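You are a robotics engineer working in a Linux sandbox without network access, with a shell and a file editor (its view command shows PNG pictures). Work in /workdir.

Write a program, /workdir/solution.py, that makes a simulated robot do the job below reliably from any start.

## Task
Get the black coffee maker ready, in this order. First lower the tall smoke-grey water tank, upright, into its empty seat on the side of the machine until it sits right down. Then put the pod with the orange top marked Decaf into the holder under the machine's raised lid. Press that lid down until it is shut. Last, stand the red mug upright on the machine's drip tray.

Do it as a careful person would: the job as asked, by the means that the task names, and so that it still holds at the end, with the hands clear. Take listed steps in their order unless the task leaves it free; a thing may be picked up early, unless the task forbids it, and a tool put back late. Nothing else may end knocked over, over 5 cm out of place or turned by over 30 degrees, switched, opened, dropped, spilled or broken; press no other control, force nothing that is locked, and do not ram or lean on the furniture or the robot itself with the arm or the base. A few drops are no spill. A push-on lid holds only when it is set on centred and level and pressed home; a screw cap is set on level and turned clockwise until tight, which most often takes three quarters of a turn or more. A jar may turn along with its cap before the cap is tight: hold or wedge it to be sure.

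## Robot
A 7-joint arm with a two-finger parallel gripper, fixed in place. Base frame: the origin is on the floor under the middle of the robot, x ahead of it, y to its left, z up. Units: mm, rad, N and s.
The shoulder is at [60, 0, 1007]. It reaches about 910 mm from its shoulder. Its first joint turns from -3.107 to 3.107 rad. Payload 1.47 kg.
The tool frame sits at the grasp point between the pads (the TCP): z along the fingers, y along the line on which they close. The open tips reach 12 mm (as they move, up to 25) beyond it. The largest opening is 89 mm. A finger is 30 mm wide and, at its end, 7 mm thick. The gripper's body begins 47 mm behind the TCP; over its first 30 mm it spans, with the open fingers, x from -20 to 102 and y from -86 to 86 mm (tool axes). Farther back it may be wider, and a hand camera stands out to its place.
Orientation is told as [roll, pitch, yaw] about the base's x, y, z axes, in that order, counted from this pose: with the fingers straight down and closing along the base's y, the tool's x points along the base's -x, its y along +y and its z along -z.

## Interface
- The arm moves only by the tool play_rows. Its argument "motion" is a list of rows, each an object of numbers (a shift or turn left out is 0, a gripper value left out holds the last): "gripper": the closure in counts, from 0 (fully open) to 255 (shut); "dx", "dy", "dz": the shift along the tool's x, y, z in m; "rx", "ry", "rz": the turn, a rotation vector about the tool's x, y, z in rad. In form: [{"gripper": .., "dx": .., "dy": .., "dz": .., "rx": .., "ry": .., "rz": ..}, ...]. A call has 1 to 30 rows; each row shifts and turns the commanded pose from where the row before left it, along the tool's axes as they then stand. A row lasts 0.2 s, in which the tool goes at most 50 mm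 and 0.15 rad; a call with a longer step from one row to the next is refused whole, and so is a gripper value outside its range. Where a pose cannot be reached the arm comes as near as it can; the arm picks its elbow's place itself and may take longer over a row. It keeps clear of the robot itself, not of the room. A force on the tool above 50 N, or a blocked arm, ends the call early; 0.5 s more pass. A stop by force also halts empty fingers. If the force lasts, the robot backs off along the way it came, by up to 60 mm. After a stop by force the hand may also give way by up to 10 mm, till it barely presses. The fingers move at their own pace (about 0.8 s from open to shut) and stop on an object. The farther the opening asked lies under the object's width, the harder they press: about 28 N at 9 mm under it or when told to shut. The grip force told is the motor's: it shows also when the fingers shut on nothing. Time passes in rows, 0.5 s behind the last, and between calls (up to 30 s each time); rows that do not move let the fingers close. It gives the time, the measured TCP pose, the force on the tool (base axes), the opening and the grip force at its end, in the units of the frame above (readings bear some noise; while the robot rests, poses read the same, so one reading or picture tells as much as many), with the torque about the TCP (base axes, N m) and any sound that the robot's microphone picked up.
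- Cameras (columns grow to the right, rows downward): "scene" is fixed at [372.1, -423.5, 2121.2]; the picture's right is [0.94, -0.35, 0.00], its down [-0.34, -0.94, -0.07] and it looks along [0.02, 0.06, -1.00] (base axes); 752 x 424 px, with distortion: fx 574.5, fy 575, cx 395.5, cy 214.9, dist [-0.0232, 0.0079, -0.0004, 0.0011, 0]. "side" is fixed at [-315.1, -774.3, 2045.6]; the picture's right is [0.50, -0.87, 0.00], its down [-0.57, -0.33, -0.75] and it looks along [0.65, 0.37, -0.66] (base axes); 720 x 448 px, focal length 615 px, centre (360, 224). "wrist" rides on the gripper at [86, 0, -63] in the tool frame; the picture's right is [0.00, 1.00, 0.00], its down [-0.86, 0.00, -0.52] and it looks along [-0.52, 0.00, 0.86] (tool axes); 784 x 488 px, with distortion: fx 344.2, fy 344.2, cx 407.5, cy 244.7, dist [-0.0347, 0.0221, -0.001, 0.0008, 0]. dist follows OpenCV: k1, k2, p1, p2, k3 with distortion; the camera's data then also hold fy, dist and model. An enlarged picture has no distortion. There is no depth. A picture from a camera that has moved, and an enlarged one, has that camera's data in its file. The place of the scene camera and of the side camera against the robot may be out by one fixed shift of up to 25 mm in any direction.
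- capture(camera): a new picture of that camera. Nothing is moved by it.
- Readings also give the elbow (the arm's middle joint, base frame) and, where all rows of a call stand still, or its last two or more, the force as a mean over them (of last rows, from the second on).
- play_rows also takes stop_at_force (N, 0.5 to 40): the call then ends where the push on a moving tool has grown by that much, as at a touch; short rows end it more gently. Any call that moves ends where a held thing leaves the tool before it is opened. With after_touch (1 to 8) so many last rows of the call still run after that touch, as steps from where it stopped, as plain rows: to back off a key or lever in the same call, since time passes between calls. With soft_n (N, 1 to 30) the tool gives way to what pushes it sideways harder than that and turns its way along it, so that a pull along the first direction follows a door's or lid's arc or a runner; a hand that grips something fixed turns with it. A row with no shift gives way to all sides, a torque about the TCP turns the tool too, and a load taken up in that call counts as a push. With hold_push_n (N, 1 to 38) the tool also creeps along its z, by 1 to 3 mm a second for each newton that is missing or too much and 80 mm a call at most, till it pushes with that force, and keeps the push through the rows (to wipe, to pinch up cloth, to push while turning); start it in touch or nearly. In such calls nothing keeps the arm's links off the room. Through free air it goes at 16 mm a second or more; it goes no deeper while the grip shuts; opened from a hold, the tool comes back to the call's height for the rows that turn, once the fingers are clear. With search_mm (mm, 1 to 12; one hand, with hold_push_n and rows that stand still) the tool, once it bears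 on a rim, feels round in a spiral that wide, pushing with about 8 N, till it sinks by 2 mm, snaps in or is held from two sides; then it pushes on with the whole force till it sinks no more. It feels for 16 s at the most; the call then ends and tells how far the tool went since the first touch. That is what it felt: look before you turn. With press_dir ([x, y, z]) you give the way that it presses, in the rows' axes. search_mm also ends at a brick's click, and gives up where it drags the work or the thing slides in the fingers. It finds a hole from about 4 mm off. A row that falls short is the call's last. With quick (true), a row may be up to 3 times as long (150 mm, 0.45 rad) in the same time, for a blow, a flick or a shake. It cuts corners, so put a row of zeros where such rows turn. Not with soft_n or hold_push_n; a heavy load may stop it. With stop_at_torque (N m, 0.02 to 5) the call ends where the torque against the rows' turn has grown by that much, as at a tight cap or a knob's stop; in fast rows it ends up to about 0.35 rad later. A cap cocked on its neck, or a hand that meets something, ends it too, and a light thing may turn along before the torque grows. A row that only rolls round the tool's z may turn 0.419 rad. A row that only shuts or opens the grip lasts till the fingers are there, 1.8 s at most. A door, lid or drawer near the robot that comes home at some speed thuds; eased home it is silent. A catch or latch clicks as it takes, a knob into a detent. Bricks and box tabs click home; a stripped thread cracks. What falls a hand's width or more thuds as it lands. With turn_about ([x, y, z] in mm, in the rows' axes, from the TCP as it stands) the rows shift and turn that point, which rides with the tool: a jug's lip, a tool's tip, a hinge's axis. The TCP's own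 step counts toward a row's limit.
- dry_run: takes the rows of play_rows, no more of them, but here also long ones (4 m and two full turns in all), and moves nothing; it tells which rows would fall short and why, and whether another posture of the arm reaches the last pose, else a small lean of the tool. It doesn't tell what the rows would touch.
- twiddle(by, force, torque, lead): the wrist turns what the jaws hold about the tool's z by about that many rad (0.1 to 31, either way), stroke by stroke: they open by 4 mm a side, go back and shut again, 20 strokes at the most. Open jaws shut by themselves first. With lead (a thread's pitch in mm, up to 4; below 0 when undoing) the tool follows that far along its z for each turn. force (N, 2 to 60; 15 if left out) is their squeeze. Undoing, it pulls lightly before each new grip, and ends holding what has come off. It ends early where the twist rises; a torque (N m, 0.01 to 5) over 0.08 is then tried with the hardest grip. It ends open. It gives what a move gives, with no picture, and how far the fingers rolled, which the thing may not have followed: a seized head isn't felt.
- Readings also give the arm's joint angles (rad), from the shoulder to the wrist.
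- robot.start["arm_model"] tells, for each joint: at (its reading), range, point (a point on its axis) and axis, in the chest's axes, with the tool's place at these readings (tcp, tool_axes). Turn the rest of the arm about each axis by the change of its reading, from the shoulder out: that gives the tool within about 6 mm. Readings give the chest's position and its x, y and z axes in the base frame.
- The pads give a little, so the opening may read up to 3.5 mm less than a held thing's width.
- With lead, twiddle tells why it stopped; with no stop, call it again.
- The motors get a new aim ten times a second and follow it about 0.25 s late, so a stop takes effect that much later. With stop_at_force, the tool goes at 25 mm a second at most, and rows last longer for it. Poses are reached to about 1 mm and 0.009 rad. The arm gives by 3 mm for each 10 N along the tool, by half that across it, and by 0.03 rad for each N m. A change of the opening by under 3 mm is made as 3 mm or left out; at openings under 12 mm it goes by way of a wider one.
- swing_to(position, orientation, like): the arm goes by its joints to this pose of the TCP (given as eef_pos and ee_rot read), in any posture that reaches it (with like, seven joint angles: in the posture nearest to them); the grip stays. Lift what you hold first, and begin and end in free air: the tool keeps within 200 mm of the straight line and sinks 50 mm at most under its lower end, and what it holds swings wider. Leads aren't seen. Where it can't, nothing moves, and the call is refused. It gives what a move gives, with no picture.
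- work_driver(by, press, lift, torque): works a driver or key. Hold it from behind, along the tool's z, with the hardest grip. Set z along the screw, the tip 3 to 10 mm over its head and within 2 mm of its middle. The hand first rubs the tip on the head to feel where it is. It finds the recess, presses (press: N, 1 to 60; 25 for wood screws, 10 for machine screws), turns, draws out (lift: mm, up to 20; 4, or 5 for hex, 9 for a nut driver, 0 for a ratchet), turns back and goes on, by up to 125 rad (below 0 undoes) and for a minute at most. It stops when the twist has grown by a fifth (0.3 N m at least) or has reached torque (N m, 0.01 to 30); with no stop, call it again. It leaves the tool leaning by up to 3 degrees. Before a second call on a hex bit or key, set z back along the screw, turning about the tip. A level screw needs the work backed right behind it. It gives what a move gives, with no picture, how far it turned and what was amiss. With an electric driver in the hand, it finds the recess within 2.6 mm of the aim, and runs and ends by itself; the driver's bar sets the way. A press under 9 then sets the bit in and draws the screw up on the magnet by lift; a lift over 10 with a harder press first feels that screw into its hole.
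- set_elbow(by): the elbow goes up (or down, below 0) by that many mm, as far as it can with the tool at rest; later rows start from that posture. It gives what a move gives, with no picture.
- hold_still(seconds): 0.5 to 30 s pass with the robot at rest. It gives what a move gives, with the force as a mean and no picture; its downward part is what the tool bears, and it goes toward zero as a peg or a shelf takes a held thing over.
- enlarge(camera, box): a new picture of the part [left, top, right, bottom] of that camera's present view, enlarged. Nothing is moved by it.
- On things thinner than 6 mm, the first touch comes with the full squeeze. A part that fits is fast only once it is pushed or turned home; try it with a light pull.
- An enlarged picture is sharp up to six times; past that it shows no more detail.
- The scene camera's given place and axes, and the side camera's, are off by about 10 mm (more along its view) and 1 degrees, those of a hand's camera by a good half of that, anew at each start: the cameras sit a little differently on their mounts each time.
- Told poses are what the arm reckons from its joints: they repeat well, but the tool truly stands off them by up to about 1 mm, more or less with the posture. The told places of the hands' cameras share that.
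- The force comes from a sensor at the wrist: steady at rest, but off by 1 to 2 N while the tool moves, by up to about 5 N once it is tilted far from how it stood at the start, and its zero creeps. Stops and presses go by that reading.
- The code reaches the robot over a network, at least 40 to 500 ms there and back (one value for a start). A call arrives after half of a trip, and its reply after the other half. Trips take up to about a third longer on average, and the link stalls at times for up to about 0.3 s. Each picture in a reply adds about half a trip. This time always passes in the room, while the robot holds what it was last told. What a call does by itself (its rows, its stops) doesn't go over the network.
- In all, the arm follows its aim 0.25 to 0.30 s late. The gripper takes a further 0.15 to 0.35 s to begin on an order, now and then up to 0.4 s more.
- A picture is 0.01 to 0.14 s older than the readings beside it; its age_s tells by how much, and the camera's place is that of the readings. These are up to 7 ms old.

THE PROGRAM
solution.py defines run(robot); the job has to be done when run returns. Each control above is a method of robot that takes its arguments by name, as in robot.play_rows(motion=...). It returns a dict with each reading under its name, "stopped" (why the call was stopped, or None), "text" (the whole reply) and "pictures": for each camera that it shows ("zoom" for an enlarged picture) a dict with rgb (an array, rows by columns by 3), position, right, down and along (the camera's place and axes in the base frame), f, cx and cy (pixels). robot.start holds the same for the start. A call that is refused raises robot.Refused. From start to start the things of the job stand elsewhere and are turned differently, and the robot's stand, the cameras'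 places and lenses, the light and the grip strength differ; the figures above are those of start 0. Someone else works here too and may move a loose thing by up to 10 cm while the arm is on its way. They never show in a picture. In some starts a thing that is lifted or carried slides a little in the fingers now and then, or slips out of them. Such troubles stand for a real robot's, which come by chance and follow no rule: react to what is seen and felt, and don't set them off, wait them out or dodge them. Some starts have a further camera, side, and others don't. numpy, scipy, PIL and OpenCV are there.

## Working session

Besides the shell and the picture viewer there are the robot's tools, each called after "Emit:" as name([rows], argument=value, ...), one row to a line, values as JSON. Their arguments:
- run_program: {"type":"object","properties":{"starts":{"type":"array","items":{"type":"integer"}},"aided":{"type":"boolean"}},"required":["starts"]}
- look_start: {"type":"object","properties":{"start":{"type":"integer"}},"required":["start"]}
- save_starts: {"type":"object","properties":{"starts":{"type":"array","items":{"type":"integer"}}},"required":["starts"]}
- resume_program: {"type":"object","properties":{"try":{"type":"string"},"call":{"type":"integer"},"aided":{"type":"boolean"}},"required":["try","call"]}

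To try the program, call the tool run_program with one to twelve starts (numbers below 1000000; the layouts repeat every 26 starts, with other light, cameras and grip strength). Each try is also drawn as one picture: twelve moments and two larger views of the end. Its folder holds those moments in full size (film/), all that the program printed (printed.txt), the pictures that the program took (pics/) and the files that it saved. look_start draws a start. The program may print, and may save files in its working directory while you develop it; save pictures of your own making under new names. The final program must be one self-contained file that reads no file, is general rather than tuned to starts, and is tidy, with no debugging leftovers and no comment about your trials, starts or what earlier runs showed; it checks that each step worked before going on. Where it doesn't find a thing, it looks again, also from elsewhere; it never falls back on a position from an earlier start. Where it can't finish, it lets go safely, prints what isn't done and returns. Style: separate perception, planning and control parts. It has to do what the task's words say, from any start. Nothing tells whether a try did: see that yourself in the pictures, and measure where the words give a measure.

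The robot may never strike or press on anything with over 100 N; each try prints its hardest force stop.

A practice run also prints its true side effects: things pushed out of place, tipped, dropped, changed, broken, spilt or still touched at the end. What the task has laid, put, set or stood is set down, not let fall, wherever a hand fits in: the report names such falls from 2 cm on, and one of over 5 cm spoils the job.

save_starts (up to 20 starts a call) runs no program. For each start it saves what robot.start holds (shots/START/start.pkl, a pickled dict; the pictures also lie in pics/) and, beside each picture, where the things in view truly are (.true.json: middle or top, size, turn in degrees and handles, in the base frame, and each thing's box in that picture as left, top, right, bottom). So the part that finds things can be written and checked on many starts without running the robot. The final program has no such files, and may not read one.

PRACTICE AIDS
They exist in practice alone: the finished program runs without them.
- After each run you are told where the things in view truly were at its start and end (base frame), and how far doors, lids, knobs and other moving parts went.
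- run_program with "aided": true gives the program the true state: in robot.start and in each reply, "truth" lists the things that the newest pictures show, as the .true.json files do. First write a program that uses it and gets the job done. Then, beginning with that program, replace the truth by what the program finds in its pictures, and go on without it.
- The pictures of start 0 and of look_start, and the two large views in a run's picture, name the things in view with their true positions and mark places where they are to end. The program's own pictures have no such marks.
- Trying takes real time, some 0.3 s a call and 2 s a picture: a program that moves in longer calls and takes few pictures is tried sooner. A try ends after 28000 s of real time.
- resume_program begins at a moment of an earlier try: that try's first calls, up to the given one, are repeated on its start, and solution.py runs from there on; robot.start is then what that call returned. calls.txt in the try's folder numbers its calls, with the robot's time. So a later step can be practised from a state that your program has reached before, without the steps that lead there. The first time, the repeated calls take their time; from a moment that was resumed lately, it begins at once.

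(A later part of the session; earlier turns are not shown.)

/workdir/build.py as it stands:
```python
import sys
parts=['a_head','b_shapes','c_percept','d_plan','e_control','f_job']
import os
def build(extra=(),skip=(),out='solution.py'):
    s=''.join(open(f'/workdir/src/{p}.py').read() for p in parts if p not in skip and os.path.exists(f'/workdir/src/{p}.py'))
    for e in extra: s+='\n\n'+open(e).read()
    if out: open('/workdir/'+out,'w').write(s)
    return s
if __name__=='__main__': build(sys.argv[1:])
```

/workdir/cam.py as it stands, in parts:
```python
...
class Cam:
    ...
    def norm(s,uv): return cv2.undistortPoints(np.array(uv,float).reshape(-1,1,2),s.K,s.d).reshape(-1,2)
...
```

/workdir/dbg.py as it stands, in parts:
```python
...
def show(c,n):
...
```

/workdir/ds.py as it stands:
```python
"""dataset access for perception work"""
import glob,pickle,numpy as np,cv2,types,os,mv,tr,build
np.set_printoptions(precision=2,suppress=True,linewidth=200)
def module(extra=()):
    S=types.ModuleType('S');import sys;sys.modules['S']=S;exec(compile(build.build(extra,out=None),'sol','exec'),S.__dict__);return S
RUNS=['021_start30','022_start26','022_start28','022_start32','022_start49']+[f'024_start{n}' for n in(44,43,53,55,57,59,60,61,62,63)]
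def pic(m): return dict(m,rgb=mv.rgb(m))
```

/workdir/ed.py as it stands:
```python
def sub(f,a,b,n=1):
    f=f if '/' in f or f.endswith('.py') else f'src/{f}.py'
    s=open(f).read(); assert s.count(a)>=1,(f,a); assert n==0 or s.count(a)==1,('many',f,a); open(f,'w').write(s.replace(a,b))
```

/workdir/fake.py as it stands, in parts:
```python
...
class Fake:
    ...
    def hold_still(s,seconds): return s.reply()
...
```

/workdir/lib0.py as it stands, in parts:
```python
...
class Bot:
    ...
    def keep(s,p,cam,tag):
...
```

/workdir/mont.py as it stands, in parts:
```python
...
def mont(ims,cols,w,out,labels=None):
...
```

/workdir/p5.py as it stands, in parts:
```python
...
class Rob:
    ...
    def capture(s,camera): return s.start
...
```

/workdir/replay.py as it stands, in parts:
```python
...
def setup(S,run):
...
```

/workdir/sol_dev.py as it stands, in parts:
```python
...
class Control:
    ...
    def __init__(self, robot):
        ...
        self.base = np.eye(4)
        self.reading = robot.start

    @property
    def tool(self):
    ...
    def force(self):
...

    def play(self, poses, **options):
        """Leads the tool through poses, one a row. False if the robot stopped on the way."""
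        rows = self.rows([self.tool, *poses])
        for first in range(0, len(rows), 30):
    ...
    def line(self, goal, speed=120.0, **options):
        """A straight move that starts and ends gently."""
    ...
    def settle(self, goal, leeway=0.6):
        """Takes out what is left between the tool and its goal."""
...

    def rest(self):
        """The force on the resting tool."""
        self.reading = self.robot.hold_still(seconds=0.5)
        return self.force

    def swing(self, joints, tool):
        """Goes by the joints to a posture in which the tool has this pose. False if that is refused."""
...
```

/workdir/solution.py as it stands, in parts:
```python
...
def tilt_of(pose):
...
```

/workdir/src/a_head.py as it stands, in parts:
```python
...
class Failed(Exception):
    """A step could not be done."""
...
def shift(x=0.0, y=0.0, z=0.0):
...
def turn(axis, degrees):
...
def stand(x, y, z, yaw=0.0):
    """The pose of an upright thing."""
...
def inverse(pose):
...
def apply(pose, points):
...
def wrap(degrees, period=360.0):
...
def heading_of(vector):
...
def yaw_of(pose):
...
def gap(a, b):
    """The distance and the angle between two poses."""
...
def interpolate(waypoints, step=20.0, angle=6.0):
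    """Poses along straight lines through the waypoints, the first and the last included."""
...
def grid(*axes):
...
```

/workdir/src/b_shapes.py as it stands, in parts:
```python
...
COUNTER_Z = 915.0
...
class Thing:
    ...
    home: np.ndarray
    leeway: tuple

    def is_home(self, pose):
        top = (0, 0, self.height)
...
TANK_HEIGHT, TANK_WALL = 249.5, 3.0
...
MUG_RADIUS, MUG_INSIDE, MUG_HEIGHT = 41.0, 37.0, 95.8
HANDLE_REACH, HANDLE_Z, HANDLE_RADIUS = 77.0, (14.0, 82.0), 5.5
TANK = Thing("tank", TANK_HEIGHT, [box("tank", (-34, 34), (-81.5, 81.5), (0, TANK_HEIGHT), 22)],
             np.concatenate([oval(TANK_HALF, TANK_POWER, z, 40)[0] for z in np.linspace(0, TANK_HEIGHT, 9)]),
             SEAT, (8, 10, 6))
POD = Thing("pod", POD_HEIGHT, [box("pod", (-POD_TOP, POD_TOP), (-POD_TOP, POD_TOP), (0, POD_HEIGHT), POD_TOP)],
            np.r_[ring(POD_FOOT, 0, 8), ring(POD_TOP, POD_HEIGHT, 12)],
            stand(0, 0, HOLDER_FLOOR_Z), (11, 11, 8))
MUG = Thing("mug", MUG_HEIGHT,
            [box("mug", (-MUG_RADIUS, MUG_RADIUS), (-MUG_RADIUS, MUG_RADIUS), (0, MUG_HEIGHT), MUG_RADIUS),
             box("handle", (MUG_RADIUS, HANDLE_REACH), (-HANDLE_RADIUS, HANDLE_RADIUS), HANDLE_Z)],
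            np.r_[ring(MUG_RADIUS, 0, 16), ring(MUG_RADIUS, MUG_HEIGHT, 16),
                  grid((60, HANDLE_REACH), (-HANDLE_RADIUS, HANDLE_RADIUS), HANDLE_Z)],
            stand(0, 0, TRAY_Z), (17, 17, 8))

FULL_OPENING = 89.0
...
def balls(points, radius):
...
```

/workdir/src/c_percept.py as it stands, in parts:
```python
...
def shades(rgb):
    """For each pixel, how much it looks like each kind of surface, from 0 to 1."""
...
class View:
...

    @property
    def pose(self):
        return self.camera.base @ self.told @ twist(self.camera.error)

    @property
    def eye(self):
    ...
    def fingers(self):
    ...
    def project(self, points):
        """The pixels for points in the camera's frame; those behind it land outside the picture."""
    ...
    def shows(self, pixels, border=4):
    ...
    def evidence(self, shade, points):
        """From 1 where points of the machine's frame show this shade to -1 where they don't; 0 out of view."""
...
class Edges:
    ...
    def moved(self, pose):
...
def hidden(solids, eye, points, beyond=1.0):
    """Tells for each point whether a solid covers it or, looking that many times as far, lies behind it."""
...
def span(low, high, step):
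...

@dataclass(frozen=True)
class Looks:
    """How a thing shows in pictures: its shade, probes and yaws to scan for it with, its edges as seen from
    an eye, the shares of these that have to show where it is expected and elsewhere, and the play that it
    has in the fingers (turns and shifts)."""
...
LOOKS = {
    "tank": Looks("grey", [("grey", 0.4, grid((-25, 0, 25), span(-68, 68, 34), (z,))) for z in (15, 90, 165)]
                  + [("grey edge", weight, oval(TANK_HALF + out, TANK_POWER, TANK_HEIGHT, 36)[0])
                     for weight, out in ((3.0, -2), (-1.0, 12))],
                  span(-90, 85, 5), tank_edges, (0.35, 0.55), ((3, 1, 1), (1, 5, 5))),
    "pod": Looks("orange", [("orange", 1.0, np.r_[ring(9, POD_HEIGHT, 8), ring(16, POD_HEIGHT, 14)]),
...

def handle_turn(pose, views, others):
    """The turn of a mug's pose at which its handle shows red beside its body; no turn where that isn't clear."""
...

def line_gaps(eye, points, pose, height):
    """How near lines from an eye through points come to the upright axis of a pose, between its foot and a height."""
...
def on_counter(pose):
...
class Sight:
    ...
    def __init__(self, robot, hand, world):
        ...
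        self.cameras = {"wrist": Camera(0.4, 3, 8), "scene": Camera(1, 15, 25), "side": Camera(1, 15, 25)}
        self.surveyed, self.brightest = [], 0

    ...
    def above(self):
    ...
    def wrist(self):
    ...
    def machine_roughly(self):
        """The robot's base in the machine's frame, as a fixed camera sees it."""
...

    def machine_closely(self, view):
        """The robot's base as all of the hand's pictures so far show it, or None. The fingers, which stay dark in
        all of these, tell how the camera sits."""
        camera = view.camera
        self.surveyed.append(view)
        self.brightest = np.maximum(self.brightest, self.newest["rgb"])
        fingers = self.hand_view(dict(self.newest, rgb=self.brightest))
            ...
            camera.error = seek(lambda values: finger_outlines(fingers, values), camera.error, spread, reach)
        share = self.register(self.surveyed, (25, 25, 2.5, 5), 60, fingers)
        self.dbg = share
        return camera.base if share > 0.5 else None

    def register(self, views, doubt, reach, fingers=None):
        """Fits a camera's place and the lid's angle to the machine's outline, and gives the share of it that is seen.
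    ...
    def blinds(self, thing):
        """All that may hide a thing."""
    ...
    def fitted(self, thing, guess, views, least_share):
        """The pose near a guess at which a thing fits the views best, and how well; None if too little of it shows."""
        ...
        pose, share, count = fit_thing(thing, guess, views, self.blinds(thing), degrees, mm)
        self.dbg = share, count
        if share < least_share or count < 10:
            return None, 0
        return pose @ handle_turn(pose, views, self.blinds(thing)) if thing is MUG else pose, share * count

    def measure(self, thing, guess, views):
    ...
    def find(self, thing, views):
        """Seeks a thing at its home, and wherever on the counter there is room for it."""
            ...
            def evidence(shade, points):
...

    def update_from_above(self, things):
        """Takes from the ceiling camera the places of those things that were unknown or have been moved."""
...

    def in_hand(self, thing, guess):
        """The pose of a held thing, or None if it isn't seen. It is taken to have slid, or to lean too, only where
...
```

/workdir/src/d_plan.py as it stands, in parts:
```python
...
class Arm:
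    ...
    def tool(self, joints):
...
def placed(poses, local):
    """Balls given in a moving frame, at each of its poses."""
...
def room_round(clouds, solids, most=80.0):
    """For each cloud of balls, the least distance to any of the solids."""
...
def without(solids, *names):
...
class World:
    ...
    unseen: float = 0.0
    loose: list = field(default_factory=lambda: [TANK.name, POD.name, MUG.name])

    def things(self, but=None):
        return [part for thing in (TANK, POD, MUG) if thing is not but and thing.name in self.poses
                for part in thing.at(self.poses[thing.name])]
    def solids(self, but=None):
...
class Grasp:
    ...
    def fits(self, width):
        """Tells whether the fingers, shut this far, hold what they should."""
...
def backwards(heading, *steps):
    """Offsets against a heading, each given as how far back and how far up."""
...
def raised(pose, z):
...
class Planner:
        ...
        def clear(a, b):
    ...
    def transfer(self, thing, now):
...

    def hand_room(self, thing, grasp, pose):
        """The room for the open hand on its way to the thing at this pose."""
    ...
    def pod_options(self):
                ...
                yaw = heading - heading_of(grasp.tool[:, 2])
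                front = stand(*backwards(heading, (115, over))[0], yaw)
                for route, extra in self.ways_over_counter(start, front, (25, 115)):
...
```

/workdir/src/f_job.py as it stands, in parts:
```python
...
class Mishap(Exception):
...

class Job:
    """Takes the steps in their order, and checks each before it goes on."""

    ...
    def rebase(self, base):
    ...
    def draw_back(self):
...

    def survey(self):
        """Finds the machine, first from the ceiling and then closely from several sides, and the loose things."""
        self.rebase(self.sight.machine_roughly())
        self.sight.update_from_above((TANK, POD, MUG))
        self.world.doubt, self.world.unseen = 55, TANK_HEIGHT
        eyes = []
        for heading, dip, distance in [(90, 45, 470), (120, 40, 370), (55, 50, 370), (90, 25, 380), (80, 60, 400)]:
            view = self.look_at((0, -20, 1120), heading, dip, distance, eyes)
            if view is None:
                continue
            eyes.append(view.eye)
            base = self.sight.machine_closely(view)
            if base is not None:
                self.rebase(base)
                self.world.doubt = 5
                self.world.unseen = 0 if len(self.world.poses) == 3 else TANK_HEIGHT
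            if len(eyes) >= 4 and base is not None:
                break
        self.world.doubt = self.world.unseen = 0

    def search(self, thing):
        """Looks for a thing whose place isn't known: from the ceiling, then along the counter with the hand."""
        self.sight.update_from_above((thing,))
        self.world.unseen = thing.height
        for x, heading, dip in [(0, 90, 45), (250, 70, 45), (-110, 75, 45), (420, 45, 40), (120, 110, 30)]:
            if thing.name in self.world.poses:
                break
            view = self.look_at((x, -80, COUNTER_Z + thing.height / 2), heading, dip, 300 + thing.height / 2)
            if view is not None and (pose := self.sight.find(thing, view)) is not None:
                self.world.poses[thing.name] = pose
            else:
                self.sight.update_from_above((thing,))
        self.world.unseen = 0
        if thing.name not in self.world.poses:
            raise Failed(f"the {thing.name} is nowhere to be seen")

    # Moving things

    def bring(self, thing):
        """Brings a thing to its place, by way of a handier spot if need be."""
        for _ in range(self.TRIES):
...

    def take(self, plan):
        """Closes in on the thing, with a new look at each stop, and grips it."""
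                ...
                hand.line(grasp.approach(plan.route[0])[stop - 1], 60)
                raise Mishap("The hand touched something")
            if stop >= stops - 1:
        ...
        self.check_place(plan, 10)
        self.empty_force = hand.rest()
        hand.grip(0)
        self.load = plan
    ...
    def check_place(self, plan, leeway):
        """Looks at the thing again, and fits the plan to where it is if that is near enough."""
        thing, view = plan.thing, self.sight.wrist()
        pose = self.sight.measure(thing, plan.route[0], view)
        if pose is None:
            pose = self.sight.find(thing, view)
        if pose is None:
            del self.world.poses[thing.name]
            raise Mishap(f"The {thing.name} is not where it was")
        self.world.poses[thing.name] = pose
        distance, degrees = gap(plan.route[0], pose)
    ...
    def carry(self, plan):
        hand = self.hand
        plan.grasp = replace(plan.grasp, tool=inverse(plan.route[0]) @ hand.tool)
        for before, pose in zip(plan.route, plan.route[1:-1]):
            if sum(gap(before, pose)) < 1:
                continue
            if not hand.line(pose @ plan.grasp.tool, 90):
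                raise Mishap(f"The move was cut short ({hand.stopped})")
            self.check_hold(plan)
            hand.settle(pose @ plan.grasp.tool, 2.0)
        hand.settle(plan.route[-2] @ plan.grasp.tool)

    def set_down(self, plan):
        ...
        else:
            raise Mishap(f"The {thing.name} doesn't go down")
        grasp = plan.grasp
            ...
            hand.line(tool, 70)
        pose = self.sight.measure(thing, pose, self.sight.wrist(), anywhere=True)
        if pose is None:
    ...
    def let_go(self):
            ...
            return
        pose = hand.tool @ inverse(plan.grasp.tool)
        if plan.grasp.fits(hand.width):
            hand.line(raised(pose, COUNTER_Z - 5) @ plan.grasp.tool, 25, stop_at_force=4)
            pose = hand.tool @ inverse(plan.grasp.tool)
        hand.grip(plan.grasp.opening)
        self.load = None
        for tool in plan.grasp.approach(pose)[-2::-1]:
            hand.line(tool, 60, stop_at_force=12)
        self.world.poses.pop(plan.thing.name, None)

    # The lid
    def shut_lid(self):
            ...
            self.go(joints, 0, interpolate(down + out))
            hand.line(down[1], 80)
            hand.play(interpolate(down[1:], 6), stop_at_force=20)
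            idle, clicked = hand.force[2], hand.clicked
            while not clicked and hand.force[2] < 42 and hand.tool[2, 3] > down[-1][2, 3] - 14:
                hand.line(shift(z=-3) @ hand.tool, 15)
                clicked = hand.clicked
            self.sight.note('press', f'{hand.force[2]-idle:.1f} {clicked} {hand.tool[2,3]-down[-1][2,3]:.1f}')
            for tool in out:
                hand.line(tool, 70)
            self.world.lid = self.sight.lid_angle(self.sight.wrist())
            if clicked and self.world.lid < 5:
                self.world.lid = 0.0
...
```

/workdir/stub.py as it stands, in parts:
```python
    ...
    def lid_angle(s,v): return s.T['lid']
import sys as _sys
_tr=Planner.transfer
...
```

```bash
cd /workdir && python3 - <<'E'
from ed import sub
s=open('src/c_percept.py').read()
i=s.index('def handle_turn');j=s.index('def line_gaps')
s=s[:i]+'''def handle_yaw(pose, views, others):
    """The yaw at which a mug's handle shows red beside its body, or None where that isn't clear."""
    yaws = span(-180, 178, 2)
    arms = (HANDLE_Z[0] + HANDLE_RADIUS, HANDLE_Z[1] - HANDLE_RADIUS)
    handle = np.r_[grid((HANDLE_REACH - HANDLE_RADIUS,), (0,), span(28, 68, 8)), grid(span(47, 67, 5), (0,), arms)]
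    points = np.array([apply(stand(*pose[:3, 3], yaw), handle) for yaw in yaws])
    scores = np.zeros(len(yaws))
    for view in views:
        beside = line_gaps(view.eye, points, pose, MUG_HEIGHT) > MUG_RADIUS + 3
        scores += (view.evidence("red", points) * (beside & ~hidden(others + view.fingers, view.eye, points))).mean(1)
    blur = np.exp(-0.5 * (wrap(yaws - yaws[:, None]) / 3) ** 2)
    scores = scores @ blur / blur.sum(0)
    DBG.append(scores.max())
    return yaws[scores.argmax()] if scores.max() > 0.15 else None


DBG = []


'''+s[j:]
i=s.index('    def update_from_above');j=s.index('    def in_hand(self')
s=s[:i]+'''    def note(self, thing, pose, views):
        """Keeps a thing's pose. The mug's yaw is read off its handle, and stays as it was if that doesn't show."""
        if thing is MUG:
            yaw = handle_yaw(pose, views, self.blinds(MUG))
            pose = stand(*pose[:3, 3], yaw_of(self.world.poses.get(MUG.name, pose)) if yaw is None else yaw)
        self.world.poses[thing.name] = pose

    def update_from_above(self, things):
        """Takes from the ceiling camera the poses of those things that were unknown or have been moved."""
        view = self.above()
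        for thing in things:
            pose, known = self.find(thing, [view]), self.world.poses.get(thing.name)
            if pose is not None and on_counter(pose):
                self.note(thing, pose, [view])
                if known is not None and gap(known, pose)[0] < 25:
                    turned = thing is MUG and gap(known, self.world.poses[MUG.name])[1] > 12
                    self.world.poses[thing.name] = stand(*known[:3, 3], yaw_of(self.world.poses[MUG.name])) if turned else known

    def update(self, thing, views):
        """Measures a thing in pictures from the hand's camera, or seeks it there. False if they don't show it."""
        known = self.world.poses.get(thing.name)
        pose = None if known is None else self.fitted(thing, known, views, LOOKS[thing.name].shares[1])[0]
        if pose is None:
            pose = self.find(thing, views)
        if pose is not None:
            self.note(thing, pose, views)
        return pose is not None

'''+s[j:]
open('src/c_percept.py','w').write(s)
sub('c_percept','''        if share < least_share or count < 10:
            return None, 0
        return pose @ handle_turn(pose, views, self.blinds(thing)) if thing is MUG else pose, share * count
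''','''        return (pose, share * count) if share >= least_share and count >= 10 else (None, 0)
''')
E
cat > p11.py <<'E'
"""mug yaw from scene pictures and survey views"""
import ds,replay,numpy as np,time,sys,pickle,collections
S=ds.module();R=[]
for run in ds.RUNS[int(sys.argv[1])::2]:
    M,h,w,si=replay.setup(S,run);si.machine_roughly();done=False;out=[]
    for i,m in enumerate(M):
        h.m=m;T=m['T'];e=lambda:f"{S.wrap(S.yaw_of(w.poses['mug'])-S.yaw_of(T['mug'])):.0f}({S.DBG[-1]:.2f})" if 'mug' in w.poses else '-'
        if m['tag']=='look_at' and not done: h.base=si.machine_closely(si.wrist());continue
        if not done and i:
            done=True;si.update(S.MUG,si.surveyed);out.append('S'+e())
        if m['tag']=='above':
            w.poses={k:T[k] for k in('tank','pod')};w.lid=T['lid'];si.update_from_above([S.MUG]);out.append(e())
    print(run,*out)
E
export OMP_NUM_THREADS=1; (python3 p11.py 0 > /tmp/a.txt 2>&1 & python3 p11.py 1 > /tmp/b.txt 2>&1; wait); cat /tmp/a.txt /tmp/b.txt
```

```text
021_start30 -168(-0.20) S-168(0.12) -168(-0.20) -168(-0.19) -168(-0.19) 4(0.42)
022_start28 - S1(0.25) - - - 1(0.48)
022_start49 3(0.53) S7(0.80) 3(0.51) 3(0.54) 3(0.53) 2(0.62) 120(-0.62)
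024_start43 -164(0.09) S-164(0.02) -164(0.13) -164(0.06) -164(0.07) -164(0.07) 3(0.38) 2(0.49) 135(-0.58) 3(0.36)
024_start55 -1(0.35) S-3(2.72) -1(0.32) -1(0.33) -1(0.36) -1(0.36)
024_start59 -109(-0.05) S-5(0.89) -109(-0.10) -109(-0.07) -109(-0.03) -107(-0.16)
024_start61 2(0.28) S2(0.26) 2(0.33) 2(0.28) 2(0.16)
024_start63 2(0.46) S6(1.13) - - - 119(-0.50)
022_start26 135(0.10) S135(-0.09) 135(0.06) 135(0.05) 135(0.10)
022_start32 -3(0.30) S-3(0.63) -3(0.19) -3(0.25) -3(0.23) -3(0.17) -97(0.07)
024_start44 -3(0.22) S-3(0.10) -3(0.23) -3(0.21) -1(0.24) -3(0.21)
024_start53 -3(0.30) S-5(1.71) -3(0.20) -3(0.20) -3(0.28)
024_start57 -3(0.25) S-3(0.03) -3(0.25) -3(0.24) -1(0.22) -1(0.26)
024_start60 118(0.11) S2(0.39) 118(0.09) 118(0.08) 118(0.11)
024_start62 -1(0.32) S1(0.16) -1(0.28) -1(0.29) -1(0.31)
```

```bash
cd /workdir && cat > ov3.py <<'E'
import ds,replay,numpy as np,sys,cv2
from mont import mont
S=ds.module();ims=[];tags=[];maps=[]
for run in ['021_start30','024_start43','022_start26','024_start57']:
    M,h,w,si=replay.setup(S,run);si.machine_roughly();T=M[0]['T'];vs=[si.above()];P0=si.find(S.MUG,vs)
    for m in M[1:5]: h.m=m;h.base=si.machine_closely(si.wrist())
    c=S.apply(T['mug'],(15,0,50));vs+=[v for v in si.surveyed if v.shows(v.project(S.apply(S.inverse(v.pose),c)))][:1]
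    for k,v in enumerate(vs):
        P=T['mug'] if k or P0 is None else S.stand(*P0[:3,3],S.yaw_of(T['mug']))
        hp=np.r_[S.grid((71.5,),(0,),S.span(28,68,8)),S.grid(S.span(47,67,5),(0,),(19.5,76.5))];px=v.project(S.apply(S.inverse(v.pose)@P,hp));p=v.project(S.apply(S.inverse(v.pose),c)).astype(int);r=45 if k==0 else 70
        for im,L in((v.rgb,ims),(np.dstack([v.shades['red']*255]*3),maps)):
            im=cv2.copyMakeBorder(np.uint8(im.clip(0,255)),99,99,99,99,0)[p[1]+99-r:p[1]+99+r,p[0]+99-r:p[0]+99+r];z=200/(2*r);im=cv2.resize(im,(200,200),interpolation=cv2.INTER_CUBIC)
            for q in px: cv2.circle(im,tuple(int(x) for x in (q-p+r+.5)*z),1,(0,255,0),-1)
            L.append(im)
        tags.append(run[-2:])
mont(ims+maps,len(ims),200,'v/m.png',tags+tags)
E
OMP_NUM_THREADS=1 python3 ov3.py
```

```text
(no output)
```

View /workdir/v/m.png

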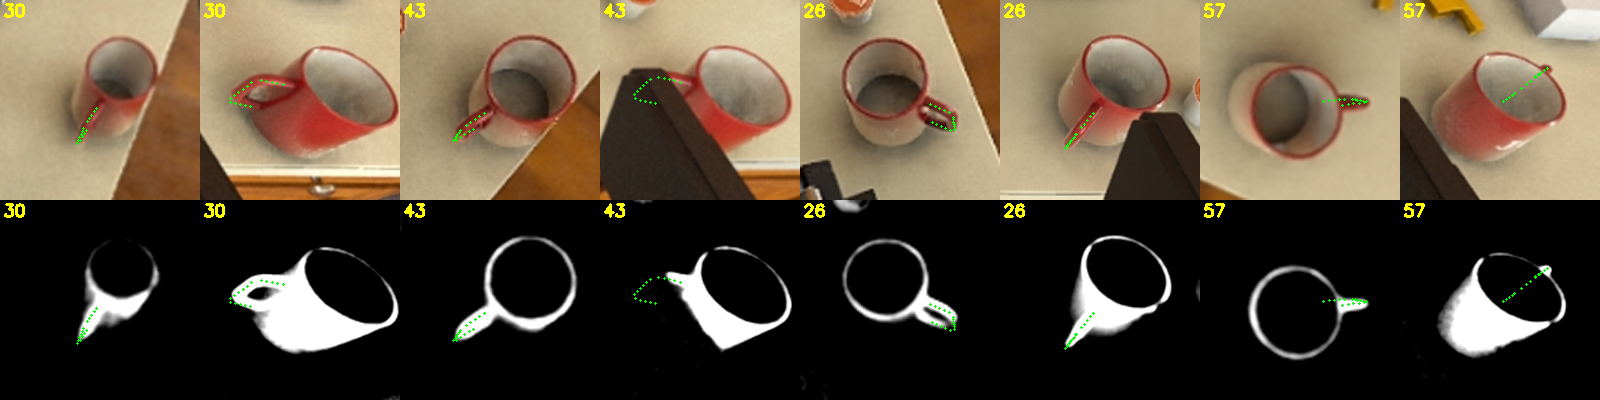

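```bash
cd /workdir && python3 - <<'E'
s=open('src/c_percept.py').read()
i=s.index('    arms = (HANDLE_Z[0]');j=s.index('DBG = []')
s=s[:i]+'''    bend = np.radians(span(15, 165, 7.5))
    handle = np.c_[MUG_RADIUS + 30 * np.sin(bend), 0 * bend, np.mean(HANDLE_Z) + 27 * np.cos(bend)]
    points = np.array([apply(stand(*pose[:3, 3], yaw), handle) for yaw in yaws])
    evidence = np.hstack([view.evidence("red", points) * ~hidden(others + view.fingers, view.eye, points)
                          * (line_gaps(view.eye, points, pose, MUG_HEIGHT) > MUG_RADIUS + 3) for view in views])
    blur = np.exp(-0.5 * (wrap(yaws - yaws[:, None]) / 3) ** 2)
    scores = evidence.sum(1) / (np.abs(evidence).sum(1) + 5) @ blur / blur.sum(0)
    DBG.append(scores.max())
    return yaws[scores.argmax()] if scores.max() > 0.15 else None


'''+s[j:]
open('src/c_percept.py','w').write(s)
E
export OMP_NUM_THREADS=1; (python3 p11.py 0 > /tmp/a.txt 2>&1 & python3 p11.py 1 > /tmp/b.txt 2>&1; wait); cat /tmp/a.txt /tmp/b.txt
```

```text
021_start30 -168(0.09) S-2(0.49) -168(0.07) -168(0.08) -168(0.13) 4(0.66)
022_start28 - S1(0.85) - - - 1(0.55)
022_start49 3(0.47) S5(0.55) 3(0.46) 1(0.47) 3(0.47) 0(0.71) 120(-0.55)
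024_start43 0(0.50) S2(0.65) 0(0.52) 0(0.46) 0(0.48) 0(0.48) 3(0.64) 2(0.66) 135(-0.58) 3(0.59)
024_start55 -1(0.69) S-3(0.77) -1(0.67) -1(0.67) -1(0.69) -1(0.68)
024_start59 -3(0.35) S-5(0.43) -3(0.29) -3(0.29) -3(0.41) -107(0.14)
024_start61 4(0.52) S4(0.68) 4(0.57) 4(0.52) 4(0.45)
024_start63 4(0.62) S6(0.67) - - - 119(-0.69)
022_start26 3(0.43) S1(0.52) 3(0.38) 3(0.36) 3(0.43)
022_start32 -3(0.52) S-3(0.14) -3(0.42) -3(0.46) -3(0.47) -3(0.40) -3(0.31)
024_start44 -3(0.46) S-3(-0.00) -3(0.47) -3(0.45) -3(0.47) -3(0.46)
024_start53 -3(0.55) S-1(0.41) -3(0.49) -3(0.48) -3(0.52)
024_start57 -3(0.49) S-3(-0.00) -3(0.50) -3(0.50) -3(0.47) -1(0.48)
024_start60 2(0.52) S4(0.67) 2(0.51) 2(0.52) 2(0.52)
024_start62 -1(0.44) S-1(-0.00) -1(0.44) -1(0.51) -1(0.51)
```

```bash
cd /workdir && python3 - <<'E'
from ed import sub
s=open('src/c_percept.py').read()
i=s.index('    def note(self');j=s.index('    def in_hand(self')
s=s[:i]+'''    def keep(self, thing, pose, views):
        """Puts a pose into the world. False if the views don't show the mug's handle, whose yaw then stays."""
        yaw = handle_yaw(pose, views, self.blinds(MUG)) if thing is MUG else yaw_of(pose)
        known = self.world.poses.get(thing.name, pose)
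        self.world.poses[thing.name] = pose @ turn("z", (yaw_of(known) if yaw is None else yaw) - yaw_of(pose))
        return yaw is not None

    def update_from_above(self, things):
        """Takes from the ceiling camera the poses of those things that were unknown or have been moved."""
        view = self.above()
        for thing in things:
            pose, known = self.find(thing, [view]), self.world.poses.get(thing.name)
            if pose is not None and on_counter(pose) and (known is None or gap(known, pose)[0] > 25):
                self.keep(thing, pose, [view])

    def update(self, thing, views):
        """Measures a thing in pictures from the hand's camera, or seeks it there. False if they don't show it."""
        known = self.world.poses.get(thing.name)
        pose = None if known is None else self.fitted(thing, known, views, LOOKS[thing.name].shares[1])[0]
        if pose is None:
            pose = self.find(thing, views)
        return pose is not None and self.keep(thing, pose, views)

'''+s[j:]
s=s.replace('    DBG.append(scores.max())\n','').replace('DBG = []\n\n\n','').replace('        self.dbg = share, count\n','').replace('        self.dbg = share\n','')
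s=s.replace('return camera.base if share > 0.5 else None','return camera.base if share > 0.42 else None')
open('src/c_percept.py','w').write(s)

s=open('src/f_job.py').read()
i=s.index('    def survey(self)');j=s.index('    def take(self')
s=s[:i]+'''    def survey(self):
        """Finds the machine and the loose things, first from the ceiling and then closely."""
        self.rebase(self.sight.machine_roughly())
        self.sight.update_from_above(THINGS)
        self.world.doubt, self.world.unseen = 55, TANK_HEIGHT
        self.look_round()

    def look_round(self):
        """Measures the machine from several sides, and the loose things in the same pictures."""
        world, views, base = self.world, [], None
        for heading, dip, distance in [(90, 45, 470), (120, 40, 370), (55, 50, 370), (90, 30, 420), (80, 60, 400),
                                       (100, 50, 520), (40, 40, 480)]:
            view = self.look_at((0, -20, 1120), heading, dip, distance, [view.eye for view in views])
            if view is None:
                continue
            views.append(view)
            base = self.sight.machine_closely(views)
            if base is not None:
                self.rebase(base)
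                world.doubt = 5
                world.unseen = max([thing.height for thing in THINGS if thing.name not in world.poses], default=0)
                if len(views) >= 4:
                    break
        if base is None:
            raise Failed("the coffee maker could not be measured")
        world.doubt = world.unseen = 0
        for thing in world.loose:
            self.sight.update(thing, views)

    def locate(self, thing):
        """Looks down at a thing: where it is thought to be, then along the counter, and at its home."""
        world = self.world
        self.draw_back()
        self.sight.update_from_above((thing,))
        places = [(x, -80, COUNTER_Z, 50) for x in (0, 250, -110, 420)]
        places.insert(1, (*thing.home[:3, 3], 30))
        if thing.name in world.poses:
            pose = world.poses[thing.name]
            places = [(*pose[:3, 3], dip) for dip in ((65, 45) if on_counter(pose) else (30,))] + places
        eyes = []
        for x, y, z, dip in places:
            world.unseen = 0 if thing.name in world.poses else thing.height
            target = np.array([x, y, z + thing.height * 0.9])
            heading = np.clip(heading_of(target - self.planner.arm.shoulder), 45, 110)
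            view = self.look_at(target, heading, dip, 280, eyes)
            world.unseen = 0
            if view is not None:
                eyes.append(view.eye)
                if self.sight.update(thing, [view]):
                    return
        raise Failed(f"the {thing.name} is nowhere to be seen")

    # Moving things

    def bring(self, thing):
        """Brings a thing to its place, by way of a handier spot if need be."""
        world, mishap = self.world, None
        for _ in range(self.TRIES):
            if isinstance(mishap, Bump):
                self.look_round()
            self.sight.update_from_above([other for other in world.loose if other is not TANK])
            if mishap or thing is MUG or thing.name not in world.poses:
                self.locate(thing)
            if thing.is_home(world.poses[thing.name]):
                break
            plan, mishap = self.planner.transfer(thing, self.hand.joints), None
            if plan is None:
                raise Failed(f"the {thing.name} can't be taken where it is")
            try:
                self.take(plan)
                self.carry(plan)
                self.set_down(plan)
            except Mishap as error:
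                print(f"{error}; looking again.")
                mishap = error
                self.let_go()
            if not mishap and thing.is_home(world.poses[thing.name]):
                break
        else:
            raise Failed(f"the {thing.name} didn't get to its place in {self.TRIES} tries")
        world.loose.remove(thing)

'''+s[j:]
open('src/f_job.py','w').write(s)
sub('f_job','''class Job:
''','''class Bump(Mishap):
    """The hand or its load met something, which may have been shifted."""


class Job:
''')
sub('f_job','raise Mishap("The hand touched something")','raise Bump("The hand touched something")')
sub('f_job','        self.empty_force = hand.rest()\n','')
sub('f_job','''        thing, view = plan.thing, self.sight.wrist()
        pose = self.sight.measure(thing, plan.route[0], view)
        if pose is None:
            pose = self.sight.find(thing, view)
        if pose is None:
            del self.world.poses[thing.name]
            raise Mishap(f"The {thing.name} is not where it was")
''','''        thing, views = plan.thing, [self.sight.wrist()]
        pose = self.sight.measure(thing, plan.route[0], views)
        if pose is None:
            del self.world.poses[thing.name]
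            self.sight.update(thing, views)
            raise Mishap(f"The {thing.name} is not where it was")
''')
sub('f_job','''        plan.grasp = replace(plan.grasp, tool=inverse(plan.route[0]) @ hand.tool)
        for before, pose in zip(plan.route, plan.route[1:-1]):
            if sum(gap(before, pose)) < 1:
                continue
            if not hand.line(pose @ plan.grasp.tool, 90):
                raise Mishap(f"The move was cut short ({hand.stopped})")
            self.check_hold(plan)
            hand.settle(pose @ plan.grasp.tool, 2.0)
''','''        plan.grasp = first = replace(plan.grasp, tool=inverse(plan.route[0]) @ hand.tool)
        for before, pose in zip(plan.route, plan.route[1:-1]):
            if sum(gap(before, pose)) < 1:
                continue
            guard = {"stop_at_force": 10} if plan.final and pose is plan.route[-2] else {}
            arrived = hand.line(pose @ plan.grasp.tool, 90, **guard)
            self.check_hold(plan)
            if not arrived:
                hand.line(before @ plan.grasp.tool, 40)
                raise Bump(f"The {plan.thing.name} was held up on its way")
            slid, leant = gap(first.tool, plan.grasp.tool)
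            if (slid > plan.thing.most_slide or leant > 5) and self.planner.can_stand(plan.thing, pose):
                raise Mishap(f"The {plan.thing.name} has slid in the fingers")
            hand.settle(pose @ plan.grasp.tool, 2.0)
''')
sub('f_job','''        hand = self.hand
        plan.grasp = first''','''        """Leads the thing to over its goal. If it slides too far on the way, it is to be gripped anew."""
        hand = self.hand
        plan.grasp = first''')
sub('f_job','''            raise Mishap(f"The {thing.name} doesn't go down")''','''            raise Bump(f"The {thing.name} doesn't go down")''')
sub('f_job','self.sight.measure(thing, pose, self.sight.wrist(), anywhere=True)','self.sight.measure(thing, pose, [self.sight.wrist()])')
sub('f_job','''        pose = hand.tool @ inverse(plan.grasp.tool)
        if plan.grasp.fits(hand.width):
            hand.line(raised(pose, COUNTER_Z - 5) @ plan.grasp.tool, 25, stop_at_force=4)
            pose = hand.tool @ inverse(plan.grasp.tool)
''','''        pose = hand.tool @ inverse(plan.grasp.tool)
        self.world.poses.pop(plan.thing.name, None)
        if plan.grasp.fits(hand.width):
            upright = stand(*pose[:3, 3], yaw_of(pose))
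            hand.line(raised(upright, max(pose[2, 3], COUNTER_Z + 8)) @ plan.grasp.tool, 40, stop_at_force=4)
            hand.line(raised(upright, COUNTER_Z - 8) @ plan.grasp.tool, 25, stop_at_force=4)
            pose = self.world.poses[plan.thing.name] = hand.tool @ inverse(plan.grasp.tool)
''')
sub('f_job','''            hand.line(tool, 60, stop_at_force=12)
        self.world.poses.pop(plan.thing.name, None)
''','''            hand.line(tool, 60, stop_at_force=12)
''')
sub('f_job','''            hand.line(down[1], 80)
            hand.play(interpolate(down[1:], 6), stop_at_force=20)
            idle, clicked = hand.force[2], hand.clicked
            while not clicked and hand.force[2] < 42 and hand.tool[2, 3] > down[-1][2, 3] - 14:
                hand.line(shift(z=-3) @ hand.tool, 15)
                clicked = hand.clicked
            self.sight.note('press', f'{hand.force[2]-idle:.1f} {clicked} {hand.tool[2,3]-down[-1][2,3]:.1f}')
''','''            hand.line(down[1], 80)
            hand.clicked = False
            hand.play(interpolate(down[1:], 6), stop_at_force=20)
            while not hand.clicked and hand.force[2] < 42 and hand.tool[2, 3] > down[-1][2, 3] - 14:
                hand.line(shift(z=-3) @ hand.tool, 15)
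''')
sub('f_job','if clicked and self.world.lid < 5:','if hand.clicked and self.world.lid < 6:')
sub('e_control','''    @property
    def clicked(self):
        return "click" in str(self.reading.get("heard", ""))

''','')
sub('e_control','''        self.reading = robot.start
''','''        self.reading = robot.start
        self.clicked = False
''')
sub('e_control','''**options)
            if self.stopped:''','''**options)
            self.clicked |= "click" in str(self.reading.get("heard"))
            if self.stopped:''')
sub('e_control','''    def rest(self):
        """The force on the resting tool."""
        self.reading = self.robot.hold_still(seconds=0.5)
        return self.force

''','')
sub('d_plan','''lambda: [TANK.name, POD.name, MUG.name]''','''lambda: list(THINGS)''')
sub('d_plan','for thing in (TANK, POD, MUG) if','for thing in THINGS if')
sub('d_plan','''    def hand_room(self''','''    def can_stand(self, thing, pose):
        """Tells whether there is room on the counter right under a pose."""
        below = stand(*pose[:2, 3], COUNTER_Z + 3, yaw_of(pose))
        others = without(self.world.solids(but=thing), "counter")
        return room_round(placed(interpolate([pose, below], 10), balls(thing.skin, 0)), others).min() > 4

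    def hand_room(self''')
sub('d_plan','backwards(heading, (115, over))','backwards(heading, (105, over))')
sub('b_shapes','''@dataclass(frozen=True)
class Thing:
    """A loose thing. Its origin is the middle of its foot; skin holds points on its outside, and home is
    where it is to end, give or take the leeway."""''','''@dataclass(frozen=True, eq=False)
class Thing:
    """A loose thing. Its origin is the middle of its foot; skin holds points on its outside, and home is
    where it is to end, give or take the leeway. It may slide only so far in the fingers."""''')
sub('b_shapes','''    leeway: tuple
''','''    leeway: tuple
    most_slide: float
''')
sub('b_shapes','SEAT, (8, 10, 6))','SEAT, (8, 10, 6), 9)')
sub('b_shapes','(11, 11, 8))','(11, 11, 8), 6)')
sub('b_shapes','(17, 17, 8))\n','(17, 17, 8), 10)\nTHINGS = (TANK, POD, MUG)\n')
sub('c_percept','''    def machine_closely(self, view):
        """The robot's base as all of the hand's pictures so far show it, or None. The fingers, which stay dark in
        all of these, tell how the camera sits."""
        camera = view.camera
        self.surveyed.append(view)
''','''    def machine_closely(self, views):
        """The robot's base as these pictures from the hand show it, or None. The open fingers, which stay dark in
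        all of them, tell how the camera sits."""
        camera = self.cameras["wrist"]
''')
sub('c_percept','self.register(self.surveyed,','self.register(views,')
sub('c_percept','self.surveyed, self.brightest = [], 0','self.newest, self.brightest = None, 0')
E
grep -n "def lid_angle" src/c_percept.py; sed -n '/^class Sight/,$p' src/c_percept.py | head -80
```

```text
485:    def lid_angle(self, view):
class Sight:
    """Takes the pictures, and keeps what they show of the machine and the things in the world."""

    def __init__(self, robot, hand, world):
        self.robot, self.hand, self.world = robot, hand, world
        self.cameras = {"wrist": Camera(0.4, 3, 8), "scene": Camera(1, 15, 25), "side": Camera(1, 15, 25)}
        self.newest, self.brightest = None, 0

    def picture(self, camera):
        return self.robot.capture(camera=camera)["pictures"][camera]

    def above(self):
        return View(self.picture("scene"), self.cameras["scene"])

    def wrist(self):
        self.newest = self.picture("wrist")
        return self.hand_view(self.newest)

    def hand_view(self, picture):
        return View(picture, self.cameras["wrist"], inverse(self.hand.base) @ self.hand.tool, self.hand.width)

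    # The machine

    def machine_roughly(self):
        """The robot's base in the machine's frame, as a fixed camera sees it."""
        for name in ("scene", "side", "scene"):
            if name not in self.robot.start["pictures"]:
                continue
            view = View(self.picture(name), self.cameras[name])
            room = span(-900, 900, 10)
            pose, score = next(scan(view.evidence, MACHINE_PROBES, room, room, span(0, 355, 5)))
            if score > 0.5:
                view.camera.base = inverse(pose)
                self.register([view], (12, 12, 3, 0), 20)
                for camera in self.cameras.values():
                    camera.base = view.camera.base
                return view.camera.base
        raise Failed("the coffee maker is nowhere to be seen")

    def machine_closely(self, views):
        """The robot's base as these pictures from the hand show it, or None. The open fingers, which stay dark in
        all of them, tell how the camera sits."""
        camera = self.cameras["wrist"]
        self.brightest = np.maximum(self.brightest, self.newest["rgb"])
        fingers = self.hand_view(dict(self.newest, rgb=self.brightest))
        camera.error = np.zeros(6)
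        for spread, reach in [(camera.spread * (0, 0, 0, 1.3, 1.3, 1.3), 45), (camera.spread / 3, 12)]:
            camera.error = seek(lambda values: finger_outlines(fingers, values), camera.error, spread, reach)
        share = self.register(views, (25, 25, 2.5, 5), 60, fingers)
        return camera.base if share > 0.42 else None

    def register(self, views, doubt, reach, fingers=None):
        """Fits a camera's place and the lid's angle to the machine's outline, and gives the share of it that is seen.
        The doubt is that of the base's shift and turn and of the lid."""
        camera, things = views[0].camera, self.world.things()

        def outlines(values):
            return [part for view in views for part in machine_outlines(view, things, values)]

        values = likely = np.r_[camera.error, 0, 0, 0, self.world.lid]
        values = seek(outlines, values, np.r_[np.zeros(6), doubt], reach)
        values = seek(outlines, values, np.r_[np.zeros(6), doubt] / 4, reach / 4)
        values, share, _ = fit(lambda values: outlines(values) + (finger_outlines(fingers, values) if fingers else []),
                               values, np.r_[np.zeros(9), likely[9]], np.r_[camera.spread, 30, 30, 3, doubt[3]], (6, 3))
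        camera.error, self.world.lid = values[:6], values[9]
        camera.base = stand(values[6], values[7], 0, values[8]) @ camera.base
        return share

    def lid_angle(self, view):
        """The angle at which the lid's outline shows best."""
        def seen(angle):
            outline = machine_outlines(view, self.world.things(), np.r_[view.camera.error, 0, 0, 0, angle])[1:]
            _, strengths, _ = probed(lambda _: outline, np.r_[view.camera.error, 0, 0, 0, angle], np.ones(10), 2.5)
            return (strengths.max(1) - 0.25).sum()

        return max(span(0, LID_WIDEST, 1.25), key=seen)

    # The loose things

    def blinds(self, thing):
```

```bash
cd /workdir && python3 - <<'E'
from ed import sub
sub('c_percept','''        return camera.base if share > 0.42 else None
''','''        if share > 0.42:
            return camera.base
        camera.base = self.hand.base
        return None
''')
s=open('stub.py').read()
tail=s[s.index('import sys as _sys'):]
open('dev.py','w').write('''import pickle as _pk,time as _time
np.set_printoptions(precision=1,suppress=True,linewidth=200)
META=[];TR={};DEV={}
def _see(r):
    if 'truth' not in r: return
    if 'true' not in DEV:
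        t=[t for t in r['truth'] if t['name'] in('drip tray','pod holder')][0];DEV['true']=inverse(stand(*t['top'][:2],0,t['yaw']))
    for t in r['truth']:
        n={'water tank':'tank','coffee pod':'pod','mug':'mug'}.get(t['name'])
        if n:
            P=DEV['true']@stand(*t['centre'],t['yaw'])@shift(-18*(n=='mug'),0,-dict(tank=125,pod=21.5,mug=48)[n])
            if n=='pod' and P[1,3]>100 and P[0,3]>150: continue
            TR[n]=P;TR[n+'_tilt']=t['tilt']
        if t['name']=='pod lid': TR['lid']=t['now']
def _picture(s,cam):
    if not META: _see(s.robot.start)
    r=s.robot.capture(camera=cam);_see(r);p=dict(r['pictures'][cam]);p.pop('rgb')
    f=_sys._getframe(2);tag=f.f_code.co_name
    META.append(dict(p,cam=cam,tag=tag,tool=inverse(s.hand.base)@s.hand.tool,true=DEV.get('true'),base=s.hand.base,err=s.cameras['wrist'].error,w=s.hand.width,T=dict(TR),W=dict(s.world.poses),lid=s.world.lid,t=s.hand.reading['t'],q=s.hand.joints));_pk.dump(META,open('meta.pkl','wb'))
    return r['pictures'][cam]
Sight.picture=_picture
def _off(s,thing,P,tag,lim):
    if P is None: print(f"  t{s.hand.reading['t']} pic{len(META)-1} {tag} {thing.name} None");return
    if thing.name in TR:
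        T=TR[thing.name];d=(P-T)[:3,3]
        if np.linalg.norm(d)>lim or TR[thing.name+'_tilt']>2 or thing is MUG and abs(wrap(yaw_of(P)-yaw_of(T)))>10: print(f"  t{s.hand.reading['t']} pic{len(META)-1} {tag} {thing.name} error",d,f'yaw {wrap(yaw_of(P)-yaw_of(T),360 if thing is MUG else 180):.0f} tilt {tilt_of(P):.1f} true',TR[thing.name+'_tilt'])
_me=Sight.measure
def _measure(s,thing,guess,views):
    P=_me(s,thing,guess,views);_off(s,thing,P,_sys._getframe(1).f_code.co_name,4);return P
Sight.measure=_measure
_ih=Sight.in_hand
def _in_hand(s,thing,guess):
    P=_ih(s,thing,guess)
    if P is not None:
        _off(s,thing,P,'in_hand',4.5)
        if sum(gap(P,guess))>4: print(f"  t{s.hand.reading['t']} pic{len(META)-1} slid {thing.name}",(P-guess)[:3,3],round(gap(P,guess)[1],1),'at',P[:3,3])
    elif thing is TANK: _off(s,thing,P,'in_hand',4)
    return P
Sight.in_hand=_in_hand
_up=Sight.update
def _update(s,thing,views):
    ok=_up(s,thing,views);_off(s,thing,s.world.poses[thing.name] if ok else None,'update',5);return ok
Sight.update=_update
_lr=Job.look_round
def _look_round(s):
    _lr(s)
    if 'true' in DEV: D=s.hand.base@inverse(DEV['true']);print('base error',D[:2,3],round(yaw_of(D),2),'t',s.hand.reading['t'])
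Job.look_round=_look_round
'''+tail)
E
python3 build.py dev.py && python3 -c "import ast;ast.parse(open('solution.py').read())" && python3 -m pyflakes solution.py 2>/dev/null | head
```

```text
(no output)
```

Emit:
run_program(starts=[64], aided=true)

```text
start 64: the program ran to its end; ended at 274 s after 217 calls; force stops 0; side effects: none; picture: runs/025_start64/film.png
truly, at the start (base frame, mm): water tank middle [573.0, -163.0, 1040.0], turned -45.0 degrees; water tank seat top [731.0, 7.0, 935.0], turned -45.0 degrees; coffee pod middle [634.0, -286.0, 936.0], turned 155.0 degrees; pod holder top [704.0, -187.0, 1130.0], turned -45.0 degrees; pod lid middle [719.0, -172.0, 1240.0], turned to 61.9 degrees (shut 0.0, open 75.0); mug middle [772.0, -376.0, 963.0], turned 5.0 degrees; drip tray top [704.0, -187.0, 935.0], turned -45.0 degrees; whiskey glass middle [671.0, 256.0, 1260.0], turned -49.0 degrees; whiskey glass middle [600.0, 330.0, 1260.0], turned -33.0 degrees; whiskey glass middle [530.0, 400.0, 1260.0], turned -49.0 degrees; small cup button middle [778.0, -64.0, 1212.0], slid to -0.0 (shut 0.0, open 2.0); tumbler middle [640.0, 289.0, 1503.0], turned -33.0 degrees; whiskey glass middle [460.0, 474.0, 1260.0], turned -47.0 degrees; tumbler middle [580.0, 345.0, 1503.0], turned -39.0 degrees; whiskey glass middle [743.0, 330.0, 1260.0], turned -34.0 degrees; whiskey glass middle [674.0, 403.0, 1260.0], turned -42.0 degrees
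truly, at the end (base frame, mm): water tank middle [573.0, -163.0, 1040.0], turned -45.0 degrees; water tank seat top [731.0, 7.0, 935.0], turned -45.0 degrees; coffee pod middle [634.0, -286.0, 936.0], turned 155.0 degrees; pod holder top [704.0, -187.0, 1130.0], turned -45.0 degrees; pod lid middle [719.0, -172.0, 1240.0], turned to 61.9 degrees (shut 0.0, open 75.0); mug middle [746.0, -403.0, 963.0], turned 0.0 degrees; drip tray top [704.0, -187.0, 935.0], turned -45.0 degrees; pod coffee maker middle [739.0, -96.0, 1062.0], turned -45.0 degrees; coffee pod middle [924.0, -254.0, 940.0], turned 165.0 degrees; coffee pod middle [962.0, -292.0, 940.0], turned 45.0 degrees; coffee drawer middle [817.0, -184.0, 779.0], slid to 0.0 (shut 0.0, open 444.0); large cup button middle [827.0, -113.0, 1212.0], slid to -0.0 (shut 0.0, open 2.0); small cup button middle [778.0, -64.0, 1212.0], slid to -0.0 (shut 0.0, open 2.0); coffee pod box middle [963.0, -220.0, 1035.0], turned 45.0 degrees; coffee pod middle [960.0, -218.0, 940.0], turned -155.0 degrees
truly, parts that move: pod lid turns from 0 (shut) to 75 (open) degrees: 61.9 at the start, 61.9 to 61.9 on the way, 61.9 at the end; small cup button slides from 0 (shut) to 2 (open) mm: -0 at the start, -0 to -0 on the way, -0 at the end; large cup button slides from 0 (shut) to 2 (open) mm: -0 at the start, -0 to -0 on the way, -0 at the end; coffee maker power button slides from 0 (shut) to 2 (open) mm: -0 at the start, -0 to -0 on the way, -0 at the end; coffee drawer slides from 0 (shut) to 444 (open) mm: 0 at the start, 0 to 0 on the way, 0 at the end; chip clip jaw turns from 0 (shut) to 24 (open) degrees: -0 at the start, -0 to -0 on the way, -0 at the end
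  t24.5 pic5 update mug None
base error [ 0.8 -1.6] -0.16 t 24.5
tank:*body c5 h63 d14 [169.8 -98.9 915. ]
tank:*body c6 h45 d8 [ 170.1 -134.3  915. ]
tank:*body c6 h75 d14 [ 169.5 -134.9  915. ]
tank:*body c6 h45 d14 [ 171. -133.  915.]
tank:*body c6 h75 d14 [ 169.2 -135.5  915. ]
tank:*body c6 h45 d8 [ 171.  -131.4  915. ]
tank:*body c6 h75 d8 [ 170.1 -135.9  915. ]
Stopped: the tank didn't get to its place in 7 tries. Not done: the tank is not in its seat; the pod is not in the holder; the lid is not shut; the mug is not on the drip tray.
```

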